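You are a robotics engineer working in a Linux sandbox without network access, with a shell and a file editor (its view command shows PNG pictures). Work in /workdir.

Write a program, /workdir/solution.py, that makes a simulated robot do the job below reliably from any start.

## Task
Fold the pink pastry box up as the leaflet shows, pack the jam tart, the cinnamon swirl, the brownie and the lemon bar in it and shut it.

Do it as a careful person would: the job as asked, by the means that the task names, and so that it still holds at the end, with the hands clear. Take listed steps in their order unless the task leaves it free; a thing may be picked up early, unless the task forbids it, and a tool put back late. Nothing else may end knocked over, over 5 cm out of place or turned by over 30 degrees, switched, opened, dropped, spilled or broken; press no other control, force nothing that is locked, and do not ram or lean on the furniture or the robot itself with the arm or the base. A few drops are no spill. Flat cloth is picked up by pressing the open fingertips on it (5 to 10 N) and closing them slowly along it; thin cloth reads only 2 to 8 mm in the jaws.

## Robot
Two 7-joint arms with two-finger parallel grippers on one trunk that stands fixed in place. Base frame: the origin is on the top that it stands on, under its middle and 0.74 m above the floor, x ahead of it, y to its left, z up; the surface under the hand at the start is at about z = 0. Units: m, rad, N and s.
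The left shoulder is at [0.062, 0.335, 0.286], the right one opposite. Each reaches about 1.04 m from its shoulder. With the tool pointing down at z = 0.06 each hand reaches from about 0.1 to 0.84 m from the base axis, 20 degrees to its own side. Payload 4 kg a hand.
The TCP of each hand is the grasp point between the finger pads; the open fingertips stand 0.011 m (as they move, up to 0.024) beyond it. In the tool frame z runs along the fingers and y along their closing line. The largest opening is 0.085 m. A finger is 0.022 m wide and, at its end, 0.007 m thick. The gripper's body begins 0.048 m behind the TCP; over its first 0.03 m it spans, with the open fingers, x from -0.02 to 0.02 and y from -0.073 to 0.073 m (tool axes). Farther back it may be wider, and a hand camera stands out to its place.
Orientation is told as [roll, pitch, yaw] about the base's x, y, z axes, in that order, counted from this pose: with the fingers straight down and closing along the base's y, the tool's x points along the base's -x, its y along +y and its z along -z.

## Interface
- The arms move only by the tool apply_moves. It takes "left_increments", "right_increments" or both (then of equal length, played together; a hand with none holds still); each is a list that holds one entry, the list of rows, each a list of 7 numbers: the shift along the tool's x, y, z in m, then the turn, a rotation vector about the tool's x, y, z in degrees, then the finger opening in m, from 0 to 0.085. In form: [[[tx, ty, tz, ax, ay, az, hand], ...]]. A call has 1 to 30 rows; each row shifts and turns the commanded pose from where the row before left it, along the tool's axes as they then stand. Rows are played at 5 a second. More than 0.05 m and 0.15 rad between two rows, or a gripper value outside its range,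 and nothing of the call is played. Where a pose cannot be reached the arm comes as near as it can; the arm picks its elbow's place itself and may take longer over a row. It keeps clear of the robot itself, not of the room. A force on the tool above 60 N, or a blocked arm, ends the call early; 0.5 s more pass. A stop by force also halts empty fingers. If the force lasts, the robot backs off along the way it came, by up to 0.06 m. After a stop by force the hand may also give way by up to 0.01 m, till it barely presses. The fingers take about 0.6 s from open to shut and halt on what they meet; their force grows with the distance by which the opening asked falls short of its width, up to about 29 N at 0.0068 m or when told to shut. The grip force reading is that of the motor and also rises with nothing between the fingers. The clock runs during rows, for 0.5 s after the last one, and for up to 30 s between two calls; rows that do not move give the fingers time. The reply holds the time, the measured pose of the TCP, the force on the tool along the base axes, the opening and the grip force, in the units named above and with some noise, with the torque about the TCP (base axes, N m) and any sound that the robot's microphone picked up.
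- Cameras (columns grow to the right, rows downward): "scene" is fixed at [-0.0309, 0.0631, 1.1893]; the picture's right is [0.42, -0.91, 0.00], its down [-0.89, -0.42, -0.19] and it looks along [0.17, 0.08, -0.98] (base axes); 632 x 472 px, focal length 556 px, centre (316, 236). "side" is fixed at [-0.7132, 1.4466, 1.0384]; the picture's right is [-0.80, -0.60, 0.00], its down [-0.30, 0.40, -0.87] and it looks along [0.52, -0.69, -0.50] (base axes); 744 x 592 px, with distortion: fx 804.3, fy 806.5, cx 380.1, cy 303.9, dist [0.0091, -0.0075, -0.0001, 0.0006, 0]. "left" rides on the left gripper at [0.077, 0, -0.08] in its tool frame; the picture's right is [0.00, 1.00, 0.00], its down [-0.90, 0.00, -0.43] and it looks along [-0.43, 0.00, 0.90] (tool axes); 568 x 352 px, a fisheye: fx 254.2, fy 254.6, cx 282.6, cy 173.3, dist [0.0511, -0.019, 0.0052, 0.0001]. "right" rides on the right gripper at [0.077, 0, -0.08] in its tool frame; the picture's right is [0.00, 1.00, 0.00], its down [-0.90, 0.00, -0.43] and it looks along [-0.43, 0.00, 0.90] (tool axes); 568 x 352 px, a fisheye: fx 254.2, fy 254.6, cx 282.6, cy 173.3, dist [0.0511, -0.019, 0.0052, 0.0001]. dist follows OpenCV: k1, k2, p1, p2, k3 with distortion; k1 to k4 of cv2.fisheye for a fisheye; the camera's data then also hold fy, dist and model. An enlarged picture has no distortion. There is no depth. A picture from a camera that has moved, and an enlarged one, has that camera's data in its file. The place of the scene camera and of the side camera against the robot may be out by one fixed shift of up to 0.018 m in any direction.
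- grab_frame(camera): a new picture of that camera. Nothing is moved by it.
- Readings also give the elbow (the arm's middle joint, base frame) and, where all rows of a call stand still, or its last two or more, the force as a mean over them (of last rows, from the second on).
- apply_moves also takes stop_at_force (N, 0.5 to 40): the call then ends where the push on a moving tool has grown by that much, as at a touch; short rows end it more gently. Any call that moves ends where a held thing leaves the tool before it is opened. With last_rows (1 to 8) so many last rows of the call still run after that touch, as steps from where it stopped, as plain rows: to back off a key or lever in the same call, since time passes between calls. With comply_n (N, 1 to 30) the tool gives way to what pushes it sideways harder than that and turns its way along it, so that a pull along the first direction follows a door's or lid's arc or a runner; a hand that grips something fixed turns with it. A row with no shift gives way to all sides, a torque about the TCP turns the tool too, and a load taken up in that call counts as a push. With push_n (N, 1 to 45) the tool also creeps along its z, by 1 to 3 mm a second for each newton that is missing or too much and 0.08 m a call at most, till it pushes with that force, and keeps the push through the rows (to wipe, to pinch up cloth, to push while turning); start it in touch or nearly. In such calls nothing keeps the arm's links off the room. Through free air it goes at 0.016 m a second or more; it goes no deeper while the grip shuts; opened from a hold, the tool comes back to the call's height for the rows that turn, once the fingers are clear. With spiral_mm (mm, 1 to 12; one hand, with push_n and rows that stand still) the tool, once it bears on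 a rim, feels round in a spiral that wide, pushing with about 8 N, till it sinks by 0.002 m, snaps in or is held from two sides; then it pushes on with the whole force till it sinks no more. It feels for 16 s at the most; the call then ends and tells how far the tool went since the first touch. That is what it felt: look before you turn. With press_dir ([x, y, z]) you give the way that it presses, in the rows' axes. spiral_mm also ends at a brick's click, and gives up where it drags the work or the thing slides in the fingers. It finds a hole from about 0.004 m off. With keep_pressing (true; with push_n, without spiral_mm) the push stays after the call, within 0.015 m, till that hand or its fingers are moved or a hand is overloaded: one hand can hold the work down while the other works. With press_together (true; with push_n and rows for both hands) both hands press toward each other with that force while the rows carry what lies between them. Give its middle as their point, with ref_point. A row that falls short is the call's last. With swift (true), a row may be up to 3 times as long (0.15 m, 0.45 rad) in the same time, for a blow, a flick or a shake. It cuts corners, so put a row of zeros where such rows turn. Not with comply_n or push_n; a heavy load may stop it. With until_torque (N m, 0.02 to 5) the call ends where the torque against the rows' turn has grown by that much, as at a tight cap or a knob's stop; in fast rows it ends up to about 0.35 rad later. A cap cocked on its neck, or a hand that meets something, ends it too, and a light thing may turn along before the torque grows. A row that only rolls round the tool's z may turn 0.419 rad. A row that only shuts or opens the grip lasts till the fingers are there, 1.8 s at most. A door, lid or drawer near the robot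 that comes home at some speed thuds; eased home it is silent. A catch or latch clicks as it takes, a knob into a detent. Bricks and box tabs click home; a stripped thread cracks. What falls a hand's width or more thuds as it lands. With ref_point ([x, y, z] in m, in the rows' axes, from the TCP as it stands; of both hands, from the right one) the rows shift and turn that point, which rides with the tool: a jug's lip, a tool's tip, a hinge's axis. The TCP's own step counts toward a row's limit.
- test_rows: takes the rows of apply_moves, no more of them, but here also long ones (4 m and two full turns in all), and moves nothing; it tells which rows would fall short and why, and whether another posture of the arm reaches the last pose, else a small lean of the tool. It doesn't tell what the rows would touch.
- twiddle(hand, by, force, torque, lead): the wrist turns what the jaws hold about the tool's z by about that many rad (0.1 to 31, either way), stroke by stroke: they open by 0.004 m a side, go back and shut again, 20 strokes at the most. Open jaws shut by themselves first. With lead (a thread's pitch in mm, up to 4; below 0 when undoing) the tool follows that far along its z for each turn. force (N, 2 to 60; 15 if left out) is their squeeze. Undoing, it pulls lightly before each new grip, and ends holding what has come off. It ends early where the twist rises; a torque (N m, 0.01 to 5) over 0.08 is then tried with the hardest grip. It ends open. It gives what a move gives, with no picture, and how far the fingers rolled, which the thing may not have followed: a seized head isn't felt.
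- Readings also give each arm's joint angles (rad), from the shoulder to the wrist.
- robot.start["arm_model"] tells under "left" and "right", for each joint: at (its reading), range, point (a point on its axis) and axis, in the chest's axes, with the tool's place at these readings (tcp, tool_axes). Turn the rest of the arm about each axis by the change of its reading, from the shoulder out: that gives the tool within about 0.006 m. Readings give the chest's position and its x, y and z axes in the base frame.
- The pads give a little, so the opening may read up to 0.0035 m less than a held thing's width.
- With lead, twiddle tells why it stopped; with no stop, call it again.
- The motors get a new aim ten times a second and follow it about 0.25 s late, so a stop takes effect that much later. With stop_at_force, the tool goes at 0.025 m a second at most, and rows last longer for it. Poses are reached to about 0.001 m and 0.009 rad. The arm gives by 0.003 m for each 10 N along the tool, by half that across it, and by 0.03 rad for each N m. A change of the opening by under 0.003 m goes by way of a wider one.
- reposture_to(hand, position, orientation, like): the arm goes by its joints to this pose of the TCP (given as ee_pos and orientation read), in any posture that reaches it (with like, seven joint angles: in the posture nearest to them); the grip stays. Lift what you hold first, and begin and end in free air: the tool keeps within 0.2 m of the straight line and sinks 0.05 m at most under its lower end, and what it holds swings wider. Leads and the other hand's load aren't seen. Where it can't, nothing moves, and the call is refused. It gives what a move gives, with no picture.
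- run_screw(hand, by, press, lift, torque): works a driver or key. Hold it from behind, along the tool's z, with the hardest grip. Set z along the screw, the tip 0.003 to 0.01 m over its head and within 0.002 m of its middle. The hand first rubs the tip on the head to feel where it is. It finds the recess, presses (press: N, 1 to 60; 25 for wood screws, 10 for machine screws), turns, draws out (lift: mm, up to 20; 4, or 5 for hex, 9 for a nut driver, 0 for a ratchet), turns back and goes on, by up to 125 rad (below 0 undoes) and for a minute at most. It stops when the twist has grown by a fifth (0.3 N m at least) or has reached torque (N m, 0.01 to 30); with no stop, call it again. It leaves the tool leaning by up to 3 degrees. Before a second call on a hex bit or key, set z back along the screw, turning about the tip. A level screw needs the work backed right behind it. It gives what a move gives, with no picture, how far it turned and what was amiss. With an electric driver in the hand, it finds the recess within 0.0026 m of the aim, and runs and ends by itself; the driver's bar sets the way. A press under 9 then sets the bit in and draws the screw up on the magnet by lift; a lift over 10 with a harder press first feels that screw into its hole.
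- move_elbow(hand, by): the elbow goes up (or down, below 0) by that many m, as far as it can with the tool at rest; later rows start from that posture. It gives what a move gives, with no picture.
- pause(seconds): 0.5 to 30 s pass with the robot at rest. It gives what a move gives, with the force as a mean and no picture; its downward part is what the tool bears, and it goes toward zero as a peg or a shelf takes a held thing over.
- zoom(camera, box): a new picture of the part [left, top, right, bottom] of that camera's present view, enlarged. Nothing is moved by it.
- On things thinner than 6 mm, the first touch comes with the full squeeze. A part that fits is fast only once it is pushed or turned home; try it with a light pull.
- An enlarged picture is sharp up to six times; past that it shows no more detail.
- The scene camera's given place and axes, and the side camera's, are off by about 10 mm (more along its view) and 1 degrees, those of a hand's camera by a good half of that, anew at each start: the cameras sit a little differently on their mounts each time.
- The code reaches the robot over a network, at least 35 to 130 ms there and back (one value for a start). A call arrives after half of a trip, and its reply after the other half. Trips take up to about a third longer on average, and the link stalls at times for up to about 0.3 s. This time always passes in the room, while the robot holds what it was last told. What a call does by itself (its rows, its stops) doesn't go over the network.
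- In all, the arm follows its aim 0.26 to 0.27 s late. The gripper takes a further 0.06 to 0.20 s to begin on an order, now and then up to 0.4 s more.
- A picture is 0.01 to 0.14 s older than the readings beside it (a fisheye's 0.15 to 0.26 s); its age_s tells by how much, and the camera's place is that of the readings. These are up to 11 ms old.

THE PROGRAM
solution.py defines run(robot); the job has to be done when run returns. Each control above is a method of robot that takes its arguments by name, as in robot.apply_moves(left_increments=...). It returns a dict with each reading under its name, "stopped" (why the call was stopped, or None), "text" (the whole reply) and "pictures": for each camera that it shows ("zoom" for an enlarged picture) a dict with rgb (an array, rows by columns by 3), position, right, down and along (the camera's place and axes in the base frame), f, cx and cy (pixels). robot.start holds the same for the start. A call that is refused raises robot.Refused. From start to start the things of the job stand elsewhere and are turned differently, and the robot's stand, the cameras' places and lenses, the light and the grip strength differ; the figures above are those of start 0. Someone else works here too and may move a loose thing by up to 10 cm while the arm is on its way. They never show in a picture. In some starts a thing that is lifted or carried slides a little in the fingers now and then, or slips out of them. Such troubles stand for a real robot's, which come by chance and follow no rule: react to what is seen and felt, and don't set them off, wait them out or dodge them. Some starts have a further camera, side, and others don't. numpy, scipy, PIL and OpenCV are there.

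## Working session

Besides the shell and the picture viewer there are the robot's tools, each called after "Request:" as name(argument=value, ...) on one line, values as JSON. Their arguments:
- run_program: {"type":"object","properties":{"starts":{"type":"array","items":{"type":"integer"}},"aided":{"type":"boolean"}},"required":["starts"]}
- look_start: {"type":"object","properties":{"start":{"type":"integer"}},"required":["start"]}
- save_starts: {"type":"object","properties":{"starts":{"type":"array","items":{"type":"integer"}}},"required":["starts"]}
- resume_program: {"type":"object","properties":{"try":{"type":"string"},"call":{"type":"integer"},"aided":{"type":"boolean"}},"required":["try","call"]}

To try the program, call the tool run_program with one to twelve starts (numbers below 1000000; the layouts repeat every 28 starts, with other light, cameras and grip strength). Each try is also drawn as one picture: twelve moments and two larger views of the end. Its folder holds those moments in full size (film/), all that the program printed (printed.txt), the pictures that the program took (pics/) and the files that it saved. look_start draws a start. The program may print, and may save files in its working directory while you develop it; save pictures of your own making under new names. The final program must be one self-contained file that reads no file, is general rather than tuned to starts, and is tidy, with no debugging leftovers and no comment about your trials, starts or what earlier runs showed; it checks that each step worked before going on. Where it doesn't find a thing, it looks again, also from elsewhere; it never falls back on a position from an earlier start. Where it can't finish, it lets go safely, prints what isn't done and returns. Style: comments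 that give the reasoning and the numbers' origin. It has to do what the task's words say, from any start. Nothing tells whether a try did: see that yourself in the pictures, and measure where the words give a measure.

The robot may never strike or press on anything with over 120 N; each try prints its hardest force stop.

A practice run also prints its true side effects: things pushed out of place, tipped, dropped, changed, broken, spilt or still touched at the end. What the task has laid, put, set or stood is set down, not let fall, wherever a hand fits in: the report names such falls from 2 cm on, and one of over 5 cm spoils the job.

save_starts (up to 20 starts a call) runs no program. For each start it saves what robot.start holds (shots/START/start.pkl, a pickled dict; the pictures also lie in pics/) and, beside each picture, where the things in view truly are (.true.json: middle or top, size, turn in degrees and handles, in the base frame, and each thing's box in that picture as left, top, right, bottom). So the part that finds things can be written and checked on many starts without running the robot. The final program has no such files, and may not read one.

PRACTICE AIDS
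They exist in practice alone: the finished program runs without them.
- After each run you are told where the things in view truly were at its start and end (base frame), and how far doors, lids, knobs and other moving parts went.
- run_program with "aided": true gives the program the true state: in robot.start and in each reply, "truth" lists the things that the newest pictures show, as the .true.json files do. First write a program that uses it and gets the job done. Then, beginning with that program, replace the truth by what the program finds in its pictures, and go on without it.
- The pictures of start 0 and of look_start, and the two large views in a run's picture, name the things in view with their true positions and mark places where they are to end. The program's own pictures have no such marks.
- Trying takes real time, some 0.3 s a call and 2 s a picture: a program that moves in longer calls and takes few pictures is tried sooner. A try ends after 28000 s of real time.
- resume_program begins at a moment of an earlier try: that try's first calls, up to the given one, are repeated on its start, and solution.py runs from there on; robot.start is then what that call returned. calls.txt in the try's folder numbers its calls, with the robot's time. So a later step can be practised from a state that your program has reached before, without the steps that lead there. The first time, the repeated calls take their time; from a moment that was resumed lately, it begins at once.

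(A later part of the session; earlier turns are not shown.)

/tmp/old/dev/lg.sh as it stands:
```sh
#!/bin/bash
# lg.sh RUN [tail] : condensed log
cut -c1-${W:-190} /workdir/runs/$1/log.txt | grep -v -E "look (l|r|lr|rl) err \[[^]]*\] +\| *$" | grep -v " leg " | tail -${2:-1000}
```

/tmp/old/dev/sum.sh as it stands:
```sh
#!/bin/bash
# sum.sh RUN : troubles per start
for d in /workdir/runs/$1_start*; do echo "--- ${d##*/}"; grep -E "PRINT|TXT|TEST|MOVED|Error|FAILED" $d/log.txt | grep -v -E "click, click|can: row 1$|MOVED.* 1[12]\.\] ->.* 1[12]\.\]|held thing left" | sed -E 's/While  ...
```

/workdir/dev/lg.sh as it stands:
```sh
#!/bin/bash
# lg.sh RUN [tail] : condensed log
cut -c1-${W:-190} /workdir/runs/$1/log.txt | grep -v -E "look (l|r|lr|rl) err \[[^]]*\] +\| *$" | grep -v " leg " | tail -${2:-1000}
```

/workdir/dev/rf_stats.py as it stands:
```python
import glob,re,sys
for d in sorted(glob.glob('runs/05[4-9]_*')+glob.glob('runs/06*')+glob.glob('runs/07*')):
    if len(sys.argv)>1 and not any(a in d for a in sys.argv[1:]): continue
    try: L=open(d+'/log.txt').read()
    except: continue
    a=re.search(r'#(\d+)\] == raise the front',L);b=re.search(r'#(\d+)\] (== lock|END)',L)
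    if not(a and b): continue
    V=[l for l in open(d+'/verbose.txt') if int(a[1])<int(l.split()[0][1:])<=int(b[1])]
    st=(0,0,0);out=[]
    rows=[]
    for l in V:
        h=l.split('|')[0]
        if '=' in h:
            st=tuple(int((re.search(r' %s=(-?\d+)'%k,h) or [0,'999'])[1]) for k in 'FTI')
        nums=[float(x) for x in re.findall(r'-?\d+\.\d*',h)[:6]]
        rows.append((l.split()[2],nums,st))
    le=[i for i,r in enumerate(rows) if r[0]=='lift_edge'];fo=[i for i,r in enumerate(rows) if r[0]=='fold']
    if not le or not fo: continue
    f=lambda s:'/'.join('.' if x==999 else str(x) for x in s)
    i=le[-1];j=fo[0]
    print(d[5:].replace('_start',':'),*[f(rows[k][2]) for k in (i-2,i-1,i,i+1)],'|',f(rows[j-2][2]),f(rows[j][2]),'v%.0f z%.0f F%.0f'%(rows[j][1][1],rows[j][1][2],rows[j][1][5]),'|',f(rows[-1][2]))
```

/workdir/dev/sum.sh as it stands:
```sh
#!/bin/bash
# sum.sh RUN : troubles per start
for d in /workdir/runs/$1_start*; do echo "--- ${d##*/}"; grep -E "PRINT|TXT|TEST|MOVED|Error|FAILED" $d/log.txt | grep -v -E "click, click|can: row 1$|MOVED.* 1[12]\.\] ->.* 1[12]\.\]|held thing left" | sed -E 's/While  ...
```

```bash
cd /workdir && python3 dev/rf_stats.py 069; dev/sum.sh 069; dev/lg.sh 069_start312 30; dev/lg.sh 069_start330 20
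```

```text
069:308 3/4/4 3/12/12 4/31/16 ./9/. | ././. ././. v57 z125 F-0 | 50/58/4
069:311 3/5/5 3/13/13 4/31/15 ./8/. | 57/93/13 56/98/13 v-72 z56 F9 | 50/54/3
069:315 3/4/4 3/12/12 ./7/. ./7/. | 57/./15 54/96/16 v-69 z57 F6 | 51/53/6
069:320 3/5/5 3/13/12 5/32/15 ./9/. | 55/95/11 54/100/11 v-70 z57 F9 | 51/56/2
069:322 3/4/3 2/12/12 4/30/16 ./8/. | 52/92/14 50/100/14 v-72 z56 F7 | 50/56/5
069:328 3/3/3 3/11/11 3/29/18 ./8/3 | 45/96/16 44/101/16 v-72 z57 F10 | 50/58/6
069:330 3/4/4 4/11/11 4/30/15 ./8/. | 52/14/50 0/0/0 v54 z126 F-0 | 52/14/50
--- 069_start308
[252 #116]    TEST right hand would fall short: row 11 (row 11: the arm would meet the robot's body; short by 0.003 m and 0.07 rad; another posture of
[252 #116] PRINT fold in the front ears: the right arm would fall short.
[508 #220] PRINT Not done raise the front wall; lock the
--- 069_start311
[423 #182] PRINT Not done raise the front wall; lock the
--- 069_start312
[320 #131]    TXT right hand out of reach, approached as far as the arm can: row 21 (row 21: the arm would meet the robot's body; short by 0.008 m and
[320 #131] PRINT fold in the front ears: the right arm fell short.
[321 #132]    TXT right hand out of reach, approached as far as the arm can: row 1 (row 1: the arm would meet the robot's body; short by 0.038 m and 0
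[329 #136]    TXT right hand out of reach, approached as far as the arm can: row 1 (row 1: the arm would meet the robot's body; short by 0.041 m and 0
[329 #136] PRINT fold in the front ears: the right arm fell short.
[331 #138]    TXT right hand out of reach, approached as far as the arm can: row 1 (row 1: the arm would meet the robot's body; short by 0.038 m and 0
[333 #140]    TXT right hand out of reach, approached as far as the arm can: row 1 (row 1: the arm would meet the robot's body; short by 0.041 m and 0
[333 #140] PRINT fold in the front ears: the right arm fell short.
[335 #142]    TXT right hand out of reach, approached as far as the arm can: row 1 (row 1: the arm would meet the robot's body; short by 0.038 m and 0
[335 #142] PRINT Not done fold in the front ears; raise 
[337 #144]    TXT right hand out of reach, approached as far as the arm can: row 1 (row 1: the arm would meet the robot's body; short by 0.038 m and 0
--- 069_start315
[441 #183] PRINT Not done raise the front wall; lock the
--- 069_start320
[424 #169] PRINT Not done raise the front wall; lock the
--- 069_start322
[424 #181] PRINT Not done raise the front wall; lock the
--- 069_start328
[382 #166] PRINT Not done raise the front wall; lock the
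--- 069_start330
[448 #194] PRINT raise the front wall: the front wall stands at only 7 degrees.
[520 #224] PRINT Not done raise the front wall; lock the
[26 #14]   locate brownie True err [0. 0. 0.] true [ 302. -200.  -60.] 0.017 0
[26 #14]   locate lemon bar True err [ 0. -2.  4.] true [ 336. -276. -148.] 0.017 0
[26 #14]   locate cinnamon swirl True err [2. 0. 0.] true [ 250. -310.  -28.] 0.017 0
[26 #14]   locate jam tart True err [-1.  0.  0.] true [ 215. -234.  -68.] 0.017 0
[26 #14] survey [196.3  53.6 -90.7] slate [ 273.  -255.   112.5] [array([ 302., -200.,  120.]), array([ 336., -278.,   36.]), array([ 252., -310.,    0.]), array([ 214., -234.,    0.])] (5.2
[26 #14] == free the blank real 38
[26 #14] == put up the sides real 38
[26 #14] choose left side l [360.   0.] hold [58. -5. 90. 12.] [196.3  53.6 -90.7] -> [316.3  13.6 -90.7] (0.9s)
[53 #22] choose left side l [360.   0.] hold [58. -5. 90. 12.] [300.6  18.7 -90.2] -> stay (0.1s)
[118 #51]   INSPECT r err [ 0.7  0.1 -0. ] | Ls=86 Lfe=-6 Lbe=-6 | 
[118 #51] choose right side l [180.   0.] hold [-47.   0.   0.  12.] [301.1  18.3 -90. ] -> [ 281.1   78.3 -350. ] (2.7s)
[150 #64] choose right side l [180.   0.] hold [-47.   0.   0.  12.] [ 280.1   77.1 -350.3] -> stay (0.0s)
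[217 #92]   INSPECT r err [-0.3 -0.7  0. ] | Rs=86 Ls=86 Lfe=-6 Lbe=-6 | 
[217 #92] == fold in the front ears real 241
[217 #92] choose right front ear l [-180.   12.] hold [-34.  50.   0.  22.] [ 278.8   78.3 -350. ] -> stay (0.2s)
[266 #113]   INSPECT l err [-0.9  0.4 -0.1] | Rs=86 Ls=86 Rfe=83 Lfe=-6 Lbe=-6 | 
[266 #113] choose left front ear r [180. -12.] hold [ 45.  50. 180.   0.] [ 278.    80.3 -350.1] -> stay (0.1s)
[320 #131]    TXT right hand out of reach, approached as far as the arm can: row 21 (row 21: the arm would meet the robot's body; short by 0.008 m and 0.0 rad)
[320 #131] PRINT While trying to fold in the front ears: the right arm fell short.
[321 #132]    TXT right hand out of reach, approached as far as the arm can: row 1 (row 1: the arm would meet the robot's body; short by 0.038 m and 0.0 rad)
[329 #136]    TXT right hand out of reach, approached as far as the arm can: row 1 (row 1: the arm would meet the robot's body; short by 0.041 m and 0.122 rad)
[329 #136] PRINT While trying to fold in the front ears: the right arm fell short.
[331 #138]    TXT right hand out of reach, approached as far as the arm can: row 1 (row 1: the arm would meet the robot's body; short by 0.038 m and 0.0 rad)
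[333 #140]    TXT right hand out of reach, approached as far as the arm can: row 1 (row 1: the arm would meet the robot's body; short by 0.041 m and 0.122 rad)
[333 #140] PRINT While trying to fold in the front ears: the right arm fell short.
[335 #142]    TXT right hand out of reach, approached as far as the arm can: row 1 (row 1: the arm would meet the robot's body; short by 0.038 m and 0.0 rad)
[335 #142] PRINT Not done: fold in the front ears; raise the front wall; lock the inner wall; fold in the back ears; get hold of the lid; raise the back wall; fold the lid's wings; fold the 
[337 #144]    TXT right hand out of reach, approached as far as the arm can: row 1 (row 1: the arm would meet the robot's body; short by 0.038 m and 0.0 rad)
[337 #144] END real 351
[337 #144] Rs=86 Ls=80 Rfe=83 Lfe=85 Lbe=-6 {'brownie': ([-26.0, -280.0, 17.0], 0), 'lemon bar': ([-6.0, -360.0, 17.0], 0), 'cinnamon swirl': ([-96.0, -379.0, 17.0], 0), 'jam tart': ([-118.0
[213 #96] choose right front ear r [  0. -12.] hold [-30.  50.   0.  12.] [ 284.8  211.6 -147.9] -> [304.8 131.6 -97.9] (2.4s)
[240 #108] choose right front ear r [  0. -12.] hold [-50.  50.   0.  12.] [303.8 132.1 -97.4] -> stay (0.2s)
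[285 #128]   INSPECT r err [-0.3  1.   0.1] | Rs=85 Ls=85 Rfe=84 | 
[285 #128] choose left front ear l [180. -12.] hold [ 25.  50. 270.   0.] [305.1 132.2 -97.9] -> [ 385.1   12.2 -147.9] (3.6s)
[311 #139] choose left front ear l [180. -12.] hold [ 50.  50.   0. -12.] [ 385.7   12.1 -147.5] -> stay (0.1s)
[364 #160]   INSPECT l err [ 1.3  0.5 -0.3] | Rs=85 Ls=86 Rfe=84 Lfe=84 | 
[364 #160] == raise the front wall real 364
[364 #160] choose front wall l [270.   0.] hold [  0.  60. 270.  12.] [ 386.2   12.9 -147.3] -> stay (1.7s)
[445 #192]   INSPECT l err [-0.   1.4 -0. ] | Rs=85 Ls=86 Rfe=84 Lfe=84 F=5 T=9 I=24 | I-22
[448 #194]   INSPECT ll err [ 0.1  2.1 -0.1] | Rs=85 Ls=86 Rfe=84 Lfe=84 F=5 T=9 I=24 | 
[448 #194] PRINT While trying to raise the front wall: the front wall stands at only 7 degrees.
[454 #198]   INSPECT l err [0.1 1.5 0.3] | Rs=85 Ls=86 Rfe=84 Lfe=84 F=5 T=9 I=24 | I-22
[459 #201]   INSPECT ll err [0.2 2.4 0.3] | Rs=85 Ls=86 Rfe=84 Lfe=84 F=5 T=9 I=24 | 
[459 #201] choose front wall l [270.   0.] hold [  0.  60. 270.  12.] [ 390.1   11.9 -146.7] -> stay (0.1s)
[465 #205]   look lr err [-0.2  3.   0.2]  | I-20
[472 #210]   look lr err [-0.2  3.4  0.3]  | I-19
[520 #224]   INSPECT l err [ 0.4 -0.2  0.3] | Rs=83 Ls=84 Rfe=84 Lfe=84 F=52 T=14 I=50 | F-6 T+43 I-37
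[520 #224] PRINT Not done: raise the front wall; lock the inner wall; fold in the back ears; get hold of the lid; raise the back wall; fold the lid's wings; fold the lid's flap; square up th
[523 #226] END real 549
[523 #226] Rs=83 Ls=84 Rfe=84 Lfe=84 F=52 T=14 I=50 {'brownie': ([255.0, 121.0, 17.0], 0), 'lemon bar': ([284.0, 43.0, 17.0], 0), 'cinnamon swirl': ([198.0, 12.0, 17.0], 0), 'jam tart': ([16
```

```bash
cd /workdir && cat src/f_folds.py
```

```text
# ---------------------------------------------------------------------------- the folds

def peak_for(rest):
    """Card springs back: bent to an angle for some seconds, it rests at 0.65 of it less 8.5."""
    return (rest + 8.5) / 0.65


def holds_at(*spots):
    """Ways to stand a fingertip on one of the spots of the card."""
    return [fingertip((*spot, CARD + FINGER_HALF_WIDTH * abs(heading(lean)[1])), face, lean)[None]
            for spot in spots for lean in (0, 12, -12, 22, -22) for face in range(0, 360, 45)]


class Fold:
    """A job for two hands, told in the box frame. The holder's fingertip pins the box as one of
    holds has it, in line with the worker's push, or the blank would spin. Each of paths is one
    way for the worker. result has the angles to expect; the first is checked against least,
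    by a camera above the spot vantage, from where the panel stands out against the table."""

    HOLD_FORCE = 15   # with friction of 0.4 to 0.5 on both faces, this bears the worker's 5 N twice over
    REHEARSED = 30    # so many poses of the path are tested beforehand, with the holder in place

    def __init__(self, holds, paths, result, least, vantage):
        self.holds, self.paths, self.result, self.least, self.vantage = holds, paths, result, least, vantage
        self.panel = next(iter(result))
        # Pressing the lid to the table rears the tray up, by the back wall's angle.
        self.pins_lid = holds[0][0, Y] > PANELS["lid"][1][0][1]

    def options(self, job):
        """Both hands hover, the holder sinks, the worker sinks, works and rises, the holder rises.
        Holds are left out in which the hand would touch the worker or a wall that stands. From
        the lid's wings, which a touch would splay, it keeps as far again as it may be misplaced."""
        angles, height = job.box.angles, job.hover_height()
        walls = border_points((0, 0, 0), changed(angles, [INDEX["back wall"], INDEX["lid"]], 0))
        walls = walls[walls[:, 2] > 20]
        angles[INDEX[self.panel]] = max(angles[INDEX[self.panel]], 25)
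        angles[INDEX["base"]] = self.pins_lid * angles[INDEX["back wall"]]
        for path in self.paths:
            first, last = changed(path[[0, -1]], Z, height)
            work, holds = np.array([first, first, *path, last, last]), []
            few = np.r_[0, 1, np.linspace(2, len(path) + 1, 9).round().astype(int), -2, -1]
            for hold in self.holds:
                run = hold[np.minimum(np.arange(-2, len(work) - 2).clip(0), len(hold) - 1)]
                run[[0, -1], Z] = height
                balls = hand_balls(run)
                to_walls = (length(balls[1, :, None] - walls) - RADII[HAND, None]).min(initial=np.inf)
                to_walls -= 5 * self.pins_lid
                gap = min(gap_between(balls, hand_balls(work)).min(), to_walls if len(hold) == 1 else np.inf)
                if gap > 0:
                    holds.append((5 * max(0, 10 - gap) + 8 * max(0, abs(hold[0, LEAN]) - 12), run[few]))
            for arm in job.arms:
                yield Option(arm, work[few], holds, angles, 0, (self, path))

    def outcomes(self, box):
        """What may come of a try, in steps from the result back to how the box is now."""
        return [{name: angle + share * (box.angle(name) - angle) for name, angle in self.result.items()}
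                for share in np.linspace(0, 1, 6)]

    def done(self, job):
        return job.box.angle(self.panel) >= self.least

    def try_harder(self, box):
        """Called when the fold has fallen short of least."""


class PushUp(Fold):
    """Lift a flat panel's edge by friction, then push the panel up and over with the shut fingers."""

    GUARD = 14   # a crease takes 5 N at the most
    LIFT = ((0, 15, 5), (15, 35, 5), (35, 55, 5))   # stretches of the edge's arc, and the push on it in each

    def __init__(self, holds, hinge, out, radius, result, least, dwell=8):
        self.hinge, self.out, self.radius, self.dwell = np.array(hinge, float), out, radius, dwell
        # From within, a panel that is half up has the outline of a flat one; so that is seen from without.
        half_up = len(result) == 1 and max(result.values()) < 55
        super().__init__(holds, [], result, least, self.hinge + (30 if half_up else -70) * heading(out))
        self.plan(peak_for(result[self.panel]))

    def at(self, away, height):
        return front_edge((*(self.hinge + away * heading(self.out)), height), self.out + 180)

    def plan(self, peak):
        self.peak, r = min(peak, 165), self.radius
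        arc = [self.at(*(0.74 * r * heading(a) + (0, CARD / 2) + CARD / 2 * heading(a - 90)))
               for a in np.linspace(50, self.peak, 9)]
        # A level push would jam on an edge that is lifted so little, so the finger rises with it.
        ramp_up = [self.at(a * r, b * r) for a, b in ((0.97, 0.06), (0.83, 0.28), (0.66, 0.45))]
        self.set_strokes([self.at(r + 7, 3), *ramp_up, *arc], [*arc[-2:2:-1], self.at(r + 7, 0.7 * r)])

    def set_strokes(self, *strokes):
        """The worker's path, in runs of poses; it dwells between them, for the crease to set."""
        path = np.vstack(strokes)
        self.paths, self.dwells = [path, flipped(path)], np.cumsum([len(stroke) for stroke in strokes[:-1]])

    def try_harder(self, box):
        if box.angle(self.panel) > 0.7 * self.least:
            self.plan(self.peak + (self.result[self.panel] - box.angle(self.panel)) / 0.65)

    def lying(self, box):
        # From 20 degrees on, the finger's path meets the edge well above the finger's end.
        return box.angle(self.panel) < 20

    def lift_edge(self, job, worker, start):
        """Stand beside the edge, press on it and take it along an arc to 55 degrees, from where
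        it springs back to about 25."""
        out = np.append(heading(self.out + job.box.place[2]), 0)
        worker.touch_down(0)
        edge = job.in_base(self.at(self.radius, 0))
        for _ in range(3):
            beyond = (worker.pose - edge)[:3] @ out
            if not worker.feel(-out * (beyond + 9), 5):
                raise Trouble(f"the edge of the {self.panel} is not where it was seen")
            if (worker.pose - edge)[:3] @ out < 3:
                break
        worker.play([worker.pose] * 3, push=-5 * out)
        for first, last, push in self.LIFT:
            # Rows of 1.6 mm let the push keep up. The first push is level, lest it lift off.
            job.swing(worker, out, self.radius, first, last, -push, 1.6, (first + last) / 2 if first else 0)
        job.move(worker, [changed(start, Z, start[Z] + 0.8 * self.radius)], step=15, settle=True)

    def perform(self, job, holder, worker, path):
        job.descend(worker, path[0])
        if self.lying(job.box):
            self.lift_edge(job, worker, path[0])
            job.move(worker, path[:1], step=15)
        *strokes, retreat = np.split(path, self.dwells)
        for stroke in strokes:
            job.move(worker, stroke, step=8, guard=self.GUARD)
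            job.link.wait(self.dwell)
        job.move(worker, retreat, step=15)


class RaiseFront(PushUp):
    """The front wall is three panels in a row, which all bend as their far edge is pushed up.
    The two creases of its top are only 5 mm apart, and whichever gives first takes nearly all of
    a fold. That must be the outer one, or the inner wall ends up too high for its slots. So the
    first stroke ends with the finger's flat end on the wall's top, which bends that crease alone.
    The second stands the wall itself up, so that the inner wall will clear the ears."""

    GUARD = 30
    # The creases give way at about 35 degrees. A push of 5 N along the card then loads both alike,
    # and a lighter one leaves the outer crease with the greater moment.
    LIFT = ((0, 15, 5), (15, 30, 5), (30, 55, 3))

    def __init__(self):
        super().__init__(holds_at((0, 55)), (0, -124), -90, 55,
                         {"front wall": 50, "wall top": 52, "inner wall": 8}, 40)

    def plan(self, peak):
        first = [(-186, 3), (-179, 3), (-172, 13), (-155, 31), (-135, 52), (-110, 66), (-85, 74), (-60, 78),
                 (-45, 74), (-52, 68), (-58, 60), (-58, 53)]
        second = [(-55, 78), (-140, 78), (-140, 22), (-112, 22), (-88, 34), (-67, 38)]
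        self.peak = peak
        self.set_strokes(*([front_edge((0, v, z), 90) for v, z in way] for way in (first, second, [(-135, 38)])))

    def lying(self, box):
        return box.angle("front wall") + box.angle("wall top") < 15


class RollFront(Fold):
    """With open fingers, stand the front wall up, take the inner wall over the ears and down, and
    squeeze it home. A hard squeeze would hold its two tabs up by friction; light ones, each with
    a stroke downward, work them into their slots. A push on the wall's top then clicks them in."""

    # v of the inner and of the outer finger, and the height of their ends. The way in depends on
    # how the front stands: just raised, sprung back from an earlier try, or upright but loose.
    RAISED = [(-135, -195, 65), (-92, -152, 76), (-56, -116, 77), (-42, -108, 68), (-38, -104, 54), (-34, -98, 44)]
    SPRUNG = [(-46, -116, 33), (-26, -94, 42), (-12, -80, 48), (-2, -69, 49), (-34, -69, 47)]
    OVER = [(-34, -70, 44), (-36, -69, 28), (-42, -69, 17)]
    SQUEEZE = [(-48, -68.5, 18), (-64, -68.5, 18), (-64, -68.5, 13), (-48, -68.5, 13)]

    def __init__(self):
        result = {"front wall": 90, "wall top": 88, "inner wall": 91, "right side": 89.5, "left side": 89.5,
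                  "right front ear": 90, "left front ear": 90}
        super().__init__(holds_at((0, 55)), [], result, 80, (0, -20))
        self.clicked = False

    @staticmethod
    def straddle(way, face):
        return np.array([fingertip((0, (inner + outer) / 2, z), face, grip=inner - outer) for inner, outer, z in way])

    def options(self, job):
        bent = job.box.angle("wall top") + job.box.angle("inner wall")
        way = (self.RAISED + self.OVER if bent < 80 else self.SPRUNG + self.OVER if bent < 160 else [])
        self.paths = [self.straddle(way + self.SQUEEZE, face) for face in (0, 180)]
        return super().options(job)

    def perform(self, job, holder, worker, path):
        clicks, face = job.link.clicks, path[0, YAW]
        squeeze, top = self.straddle(self.SQUEEZE, face), fingertip((0, -64.5, WALL + 12), face)
        job.descend(worker, path[0])
        for pose in path[1:-len(squeeze)]:
            job.move(worker, [pose], step=6, guard=25)
        for _ in range(3):
            for pose in [*squeeze] * 3:
                job.move(worker, [pose], step=2, settle=True)
            job.move(worker, [changed(top, GRIP, squeeze[0, GRIP])], settle=True)
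            worker.set_jaws(0)
            worker.feel(-14 * UP, 3)
            worker.press(15)
            self.clicked = job.link.clicks > clicks
            if self.clicked:
                return
            if worker.tip()[2] < WALL - 2:
                break
            job.move(worker, [top, changed(top, GRIP, squeeze[0, GRIP])], settle=True)
            job.move(worker, squeeze[:1], step=5, guard=10)
        raise Trouble("the tabs have not clicked")

    def outcomes(self, box):
        sprung = ((89, 75, 105), (44, 30, 5), (48, 42, 28), (45, 52, 48), (50, 52, 65))
        return [self.result] + [{**dict.fromkeys(self.result, 85), **dict(zip(self.result, a))} for a in sprung]

    def done(self, job):
        if self.clicked:
            job.box.expect_angles(self.result, 0.7)   # locked, all of these are rigid
        return self.clicked


class FoldEar(Fold):
    """Sweep an ear round its upright crease. sign is +1 on the right, end +1 at the back. At the
    front the side is not locked yet and would give way to a high push, so there the hand turns
    with the ear, leans back and touches with its very tip, low down. At the back the fingers
    reach in only so far that their joints pass over the ear, and may face any way."""

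    def __init__(self, sign, end):
        self.sign, self.end = sign, end
        name = f"{'right' if sign > 0 else 'left'} {'back' if end > 0 else 'front'} ear"
        spots = [(-45, 50), (-25, 50)] if end < 0 else [(-45, 10), (-45, -12), (-22, -25)]
        # A back ear that stands out by 10 degrees jams the rising back wall, so those go past square.
        rest, least = (86, 74) if end < 0 else (93, 83)
        super().__init__(holds_at(*np.multiply(spots, (sign, 1))), [], {name: rest}, least, (35 * sign, 40 * end))
        # The sweep leaves the side leaning out by some 12 degrees, with the ear's tip raised into
        # the inner wall's way. Pushed upright once, it stays within 5 degrees.
        way = ((100, -95, 15), (108, -62, 30), (108, -45, 36), (81, -45, 36), (100, -45, 36))
        self.nudge = [front_edge((u * sign, v, z), -90 - 90 * sign, 12) for u, v, z in way]
        self.plan(peak_for(rest))

    def at(self, angle, face, outside=0):
        sense = self.sign * self.end
        along = 90 * self.end + sense * angle
        push = along + 90 * sense
        spot = (81 * self.sign, 64.5 * self.end) + 38 * heading(along) - (1 + outside) * heading(push)
        if face is None:
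            return front_edge((*spot, 12), push, 12)
        girth = abs(heading(push - face)) @ (FINGER_HALF_WIDTH, 13)   # the shut fingers are 22 by 26
        return fingertip((*(spot - girth * heading(push)), 26), face)

    def plan(self, peak):
        self.peak, self.paths = min(peak, 162), []
        for face in [None] if self.end < 0 else range(0, 180, 45):
            sweep = [self.at(angle, face) for angle in np.linspace(0, self.peak, 21)]
            path = np.array([self.at(0, face, 22), *sweep, *sweep[-2:6:-1], *(self.nudge if self.end < 0 else [])])
            self.paths += [path, flipped(path)]

    def try_harder(self, box):
        if box.angle(self.panel) > 0.7 * self.least:
            self.plan(self.peak + 8)

    def perform(self, job, holder, worker, path):
        job.descend(worker, path[0])
        job.move(worker, path[1:22], step=6, guard=16)
        job.link.wait(8)
        job.move(worker, path[22:], step=12)


class RaiseBack(Fold):
    """Take the raised flap between the fingers and swing lid and back wall up as one, pulling
    outward so that the crease between them stays straight. That crease must stay stiff until
    the end, or the lid folds instead of lifting the wall. The lid is then laid back, for its
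    wings are folded lying and the box is packed from above."""

    RADIUS = 181   # from the back crease to the flap's
    # The pull comes to lift the tray about its front edge. The holder stands half as far from
    # that edge, so its push outweighs the pull twice over.
    PULL, HOLD_FORCE = 4.5, 20

    def __init__(self, holds, top, end, flap):
        self.top, self.end, self.swung = top, end, False
        arc = [(67, 44) + self.RADIUS * heading(a) for a in (top / 3, 2 * top / 3, top, top / 2, end)]
        way = [(260, 24, 60), (256, 30, 40), (249, 42, 12), (248.5, 44, 0)] + [(v, z, 0) for v, z in arc]
        paths = [np.array([(0, v, z, face, 0, grip) for v, z, grip in way], float) for face in (0, 180)]
        # No part of the holder may be where the lid comes to stand.
        holds = [hold for hold in holds if (hand_balls(hold)[..., 1] + RADII[HAND]).max() < 58]
        super().__init__(holds, paths, {"back wall": 15, "flap": flap}, 0, (0, 130))

    def perform(self, job, holder, worker, path):
        job.descend(worker, path[0])
        job.move(worker, path[1:4], step=3)
        worker.set_jaws(0)
        if not 0.9 < worker.jaws() < 5:
            raise Trouble("the flap is not between the fingers")
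        out = np.append(heading(90 + job.box.place[2]), 0)
        for first in range(0, self.top, 15):
            job.swing(worker, out, self.RADIUS, first, first + 15, self.PULL, 8, first + 7.5)
        job.link.wait(6 if self.end else 3)
        self.swung = worker.jaws() > 0.9
        for first in range(self.top, self.end, -15):
            job.swing(worker, out, self.RADIUS, first, first - 15, self.PULL, 8, first - 7.5)
        worker.set_jaws(40)

    def done(self, job):
        return self.swung


class LiftLid(RaiseBack):
    """To shut the lid, a finger must get under its end. If a fallen pastry has pressed it to the
    table, the back wall is bent up once more, but only halfway, which spares the flap's fold."""

    PULL = 2.5   # the holder has to stand on the front wall now, where it bears less

    def __init__(self):
        super().__init__([np.array([Shut.at_front(-62, WALL + CARD)] * 2)], 45, 15, 62)

    def done(self, job):
        return job.box.angle("back wall") + 0.7 * job.box.angle("lid") > 9


class Shut(Fold):
    """The worker gets behind the lid and swings it up and over, while the holder stands on the
    front wall. The holder then bends the flap in past that wall, and the lid is pressed home.
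    The flap, sprung outward, keeps it shut by rubbing on the wall."""

    HOLD_FORCE, REHEARSED = 12, 9
    # Angles of back wall and lid, how far below the lid's end the finger is, and its lean.
    RISE = [(16, 4, 38, 15), (24, 6, 32, 15), (35, 8, 26, 15), (48, 10, 22, 15), (62, 10, 24, 15),
            (76, 10, 30, 15), (88, 10, 37, 14)]

    def __init__(self):
        rise = [(67, 0) + WALL * heading(wall) + 127 * heading(wall + lid) - below * heading(90 - lean)
                for wall, lid, below, lean in self.RISE]
        self.rise = [front_edge((0, 268, 12), -90, 12), front_edge((0, 244, 12), -90, 15)]
        self.rise += [front_edge((0, *spot), -90, way[3]) for spot, way in zip(rise, self.RISE)]
        path = np.array(self.rise + [self.on_lid(45, 90), self.on_lid(62, 50), self.on_lid(95, 60)])
        hold = np.array([self.at_front(-62, WALL + CARD)] * len(self.rise) + [self.at_front(-105, 66)])
        super().__init__([hold], [path], {"lid": 92, "back wall": 88, "flap": 87}, 85, (0, -40))

    @staticmethod
    def at_front(v, z):
        return front_edge((0, v, z), 90, 12)

    @staticmethod
    def on_lid(angle, radius):
        spot = (67, WALL + 1.5) + radius * heading(90 + angle) + CARD / 2 * heading(angle)
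        return front_edge((0, *spot), -90, 14)

    def perform(self, job, holder, worker, path):
        job.descend(worker, path[0])
        job.move(worker, path[1:2], step=5)
        job.move(worker, self.rise[2:], step=8, guard=16)
        job.move(worker, [self.on_lid(a, 90) for a in (15, 30, 38)], step=4, guard=16)
        job.move(holder, [self.at_front(-64, 62), self.at_front(-105, 66)], settle=True)
        job.move(worker, [self.on_lid(*spot) for spot in ((45, 90), (52, 85), (58, 70), (62, 50))], step=4)
        job.move(holder, [self.at_front(*spot) for spot in ((-85, 66), (-75, 62), (-65, 59), (-57, 58))], step=3)
        job.move(worker, [self.on_lid(a, 50) for a in range(66, 83, 4)], step=2)
        job.move(holder, [self.at_front(-75, 62), self.at_front(-105, 80)])
        job.move(worker, [self.on_lid(86, 60)], step=3)
        worker.play(worker.line([job.in_base(self.on_lid(95, 60))], 2), stop_at_force=8)
        job.link.wait(4)


def leaflet_steps():
    """The leaflet's steps 2 to 8, each a set of folds that may be done in any order."""
    def side(sign, name):
        result = {f"{name} side": 87, f"{name} front ear": -4, f"{name} back ear": -4}
        return PushUp(holds_at((-58 * sign, 0), (-42 * sign, 0)), (81 * sign, 0), 90 - 90 * sign, 54, result, 78)

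    def wing(sign, name):
        # A wing has 3.4 mm of play to the side wall, so below 86 degrees its edge would land on that.
        holds = holds_at(*[(-u * sign, 190) for u in (55, 39, 32)])
        return PushUp(holds, (77.6 * sign, 200), 90 - 90 * sign, 45.4, {f"{name} wing": 92}, 87)

    hands = ((1, "right"), (-1, "left"))
    wings = [wing(*hand) for hand in hands]
    # The flap is first bent just enough to serve as a handle. Later it is left short of square,
    # since its spring is what holds the lid shut.
    handle = PushUp(holds_at((0, 160)), (0, 248), 90, 46, {"flap": 45}, 30, dwell=3)
    flap = PushUp(holds_at((0, 140)), (0, 248), 90, 46, {"flap": 68}, 61)
    return [("put up the sides", [side(*hand) for hand in hands]),
            ("fold in the front ears", [FoldEar(sign, -1) for sign, _ in hands]),
            ("raise the front wall", [RaiseFront()]),
            ("lock the inner wall", [RollFront()]),
            ("fold in the back ears", [FoldEar(sign, 1) for sign, _ in hands]),
            ("get hold of the lid", [handle]),
            ("raise the back wall", [RaiseBack(holds_at((0, 0), (-25, 0), (25, 0)), 90, 0, 38)]),
            ("fold the lid's wings", list(wings)),
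            ("fold the lid's flap", [flap]),
            ("square up the wings, if they have given way", wings)]
```

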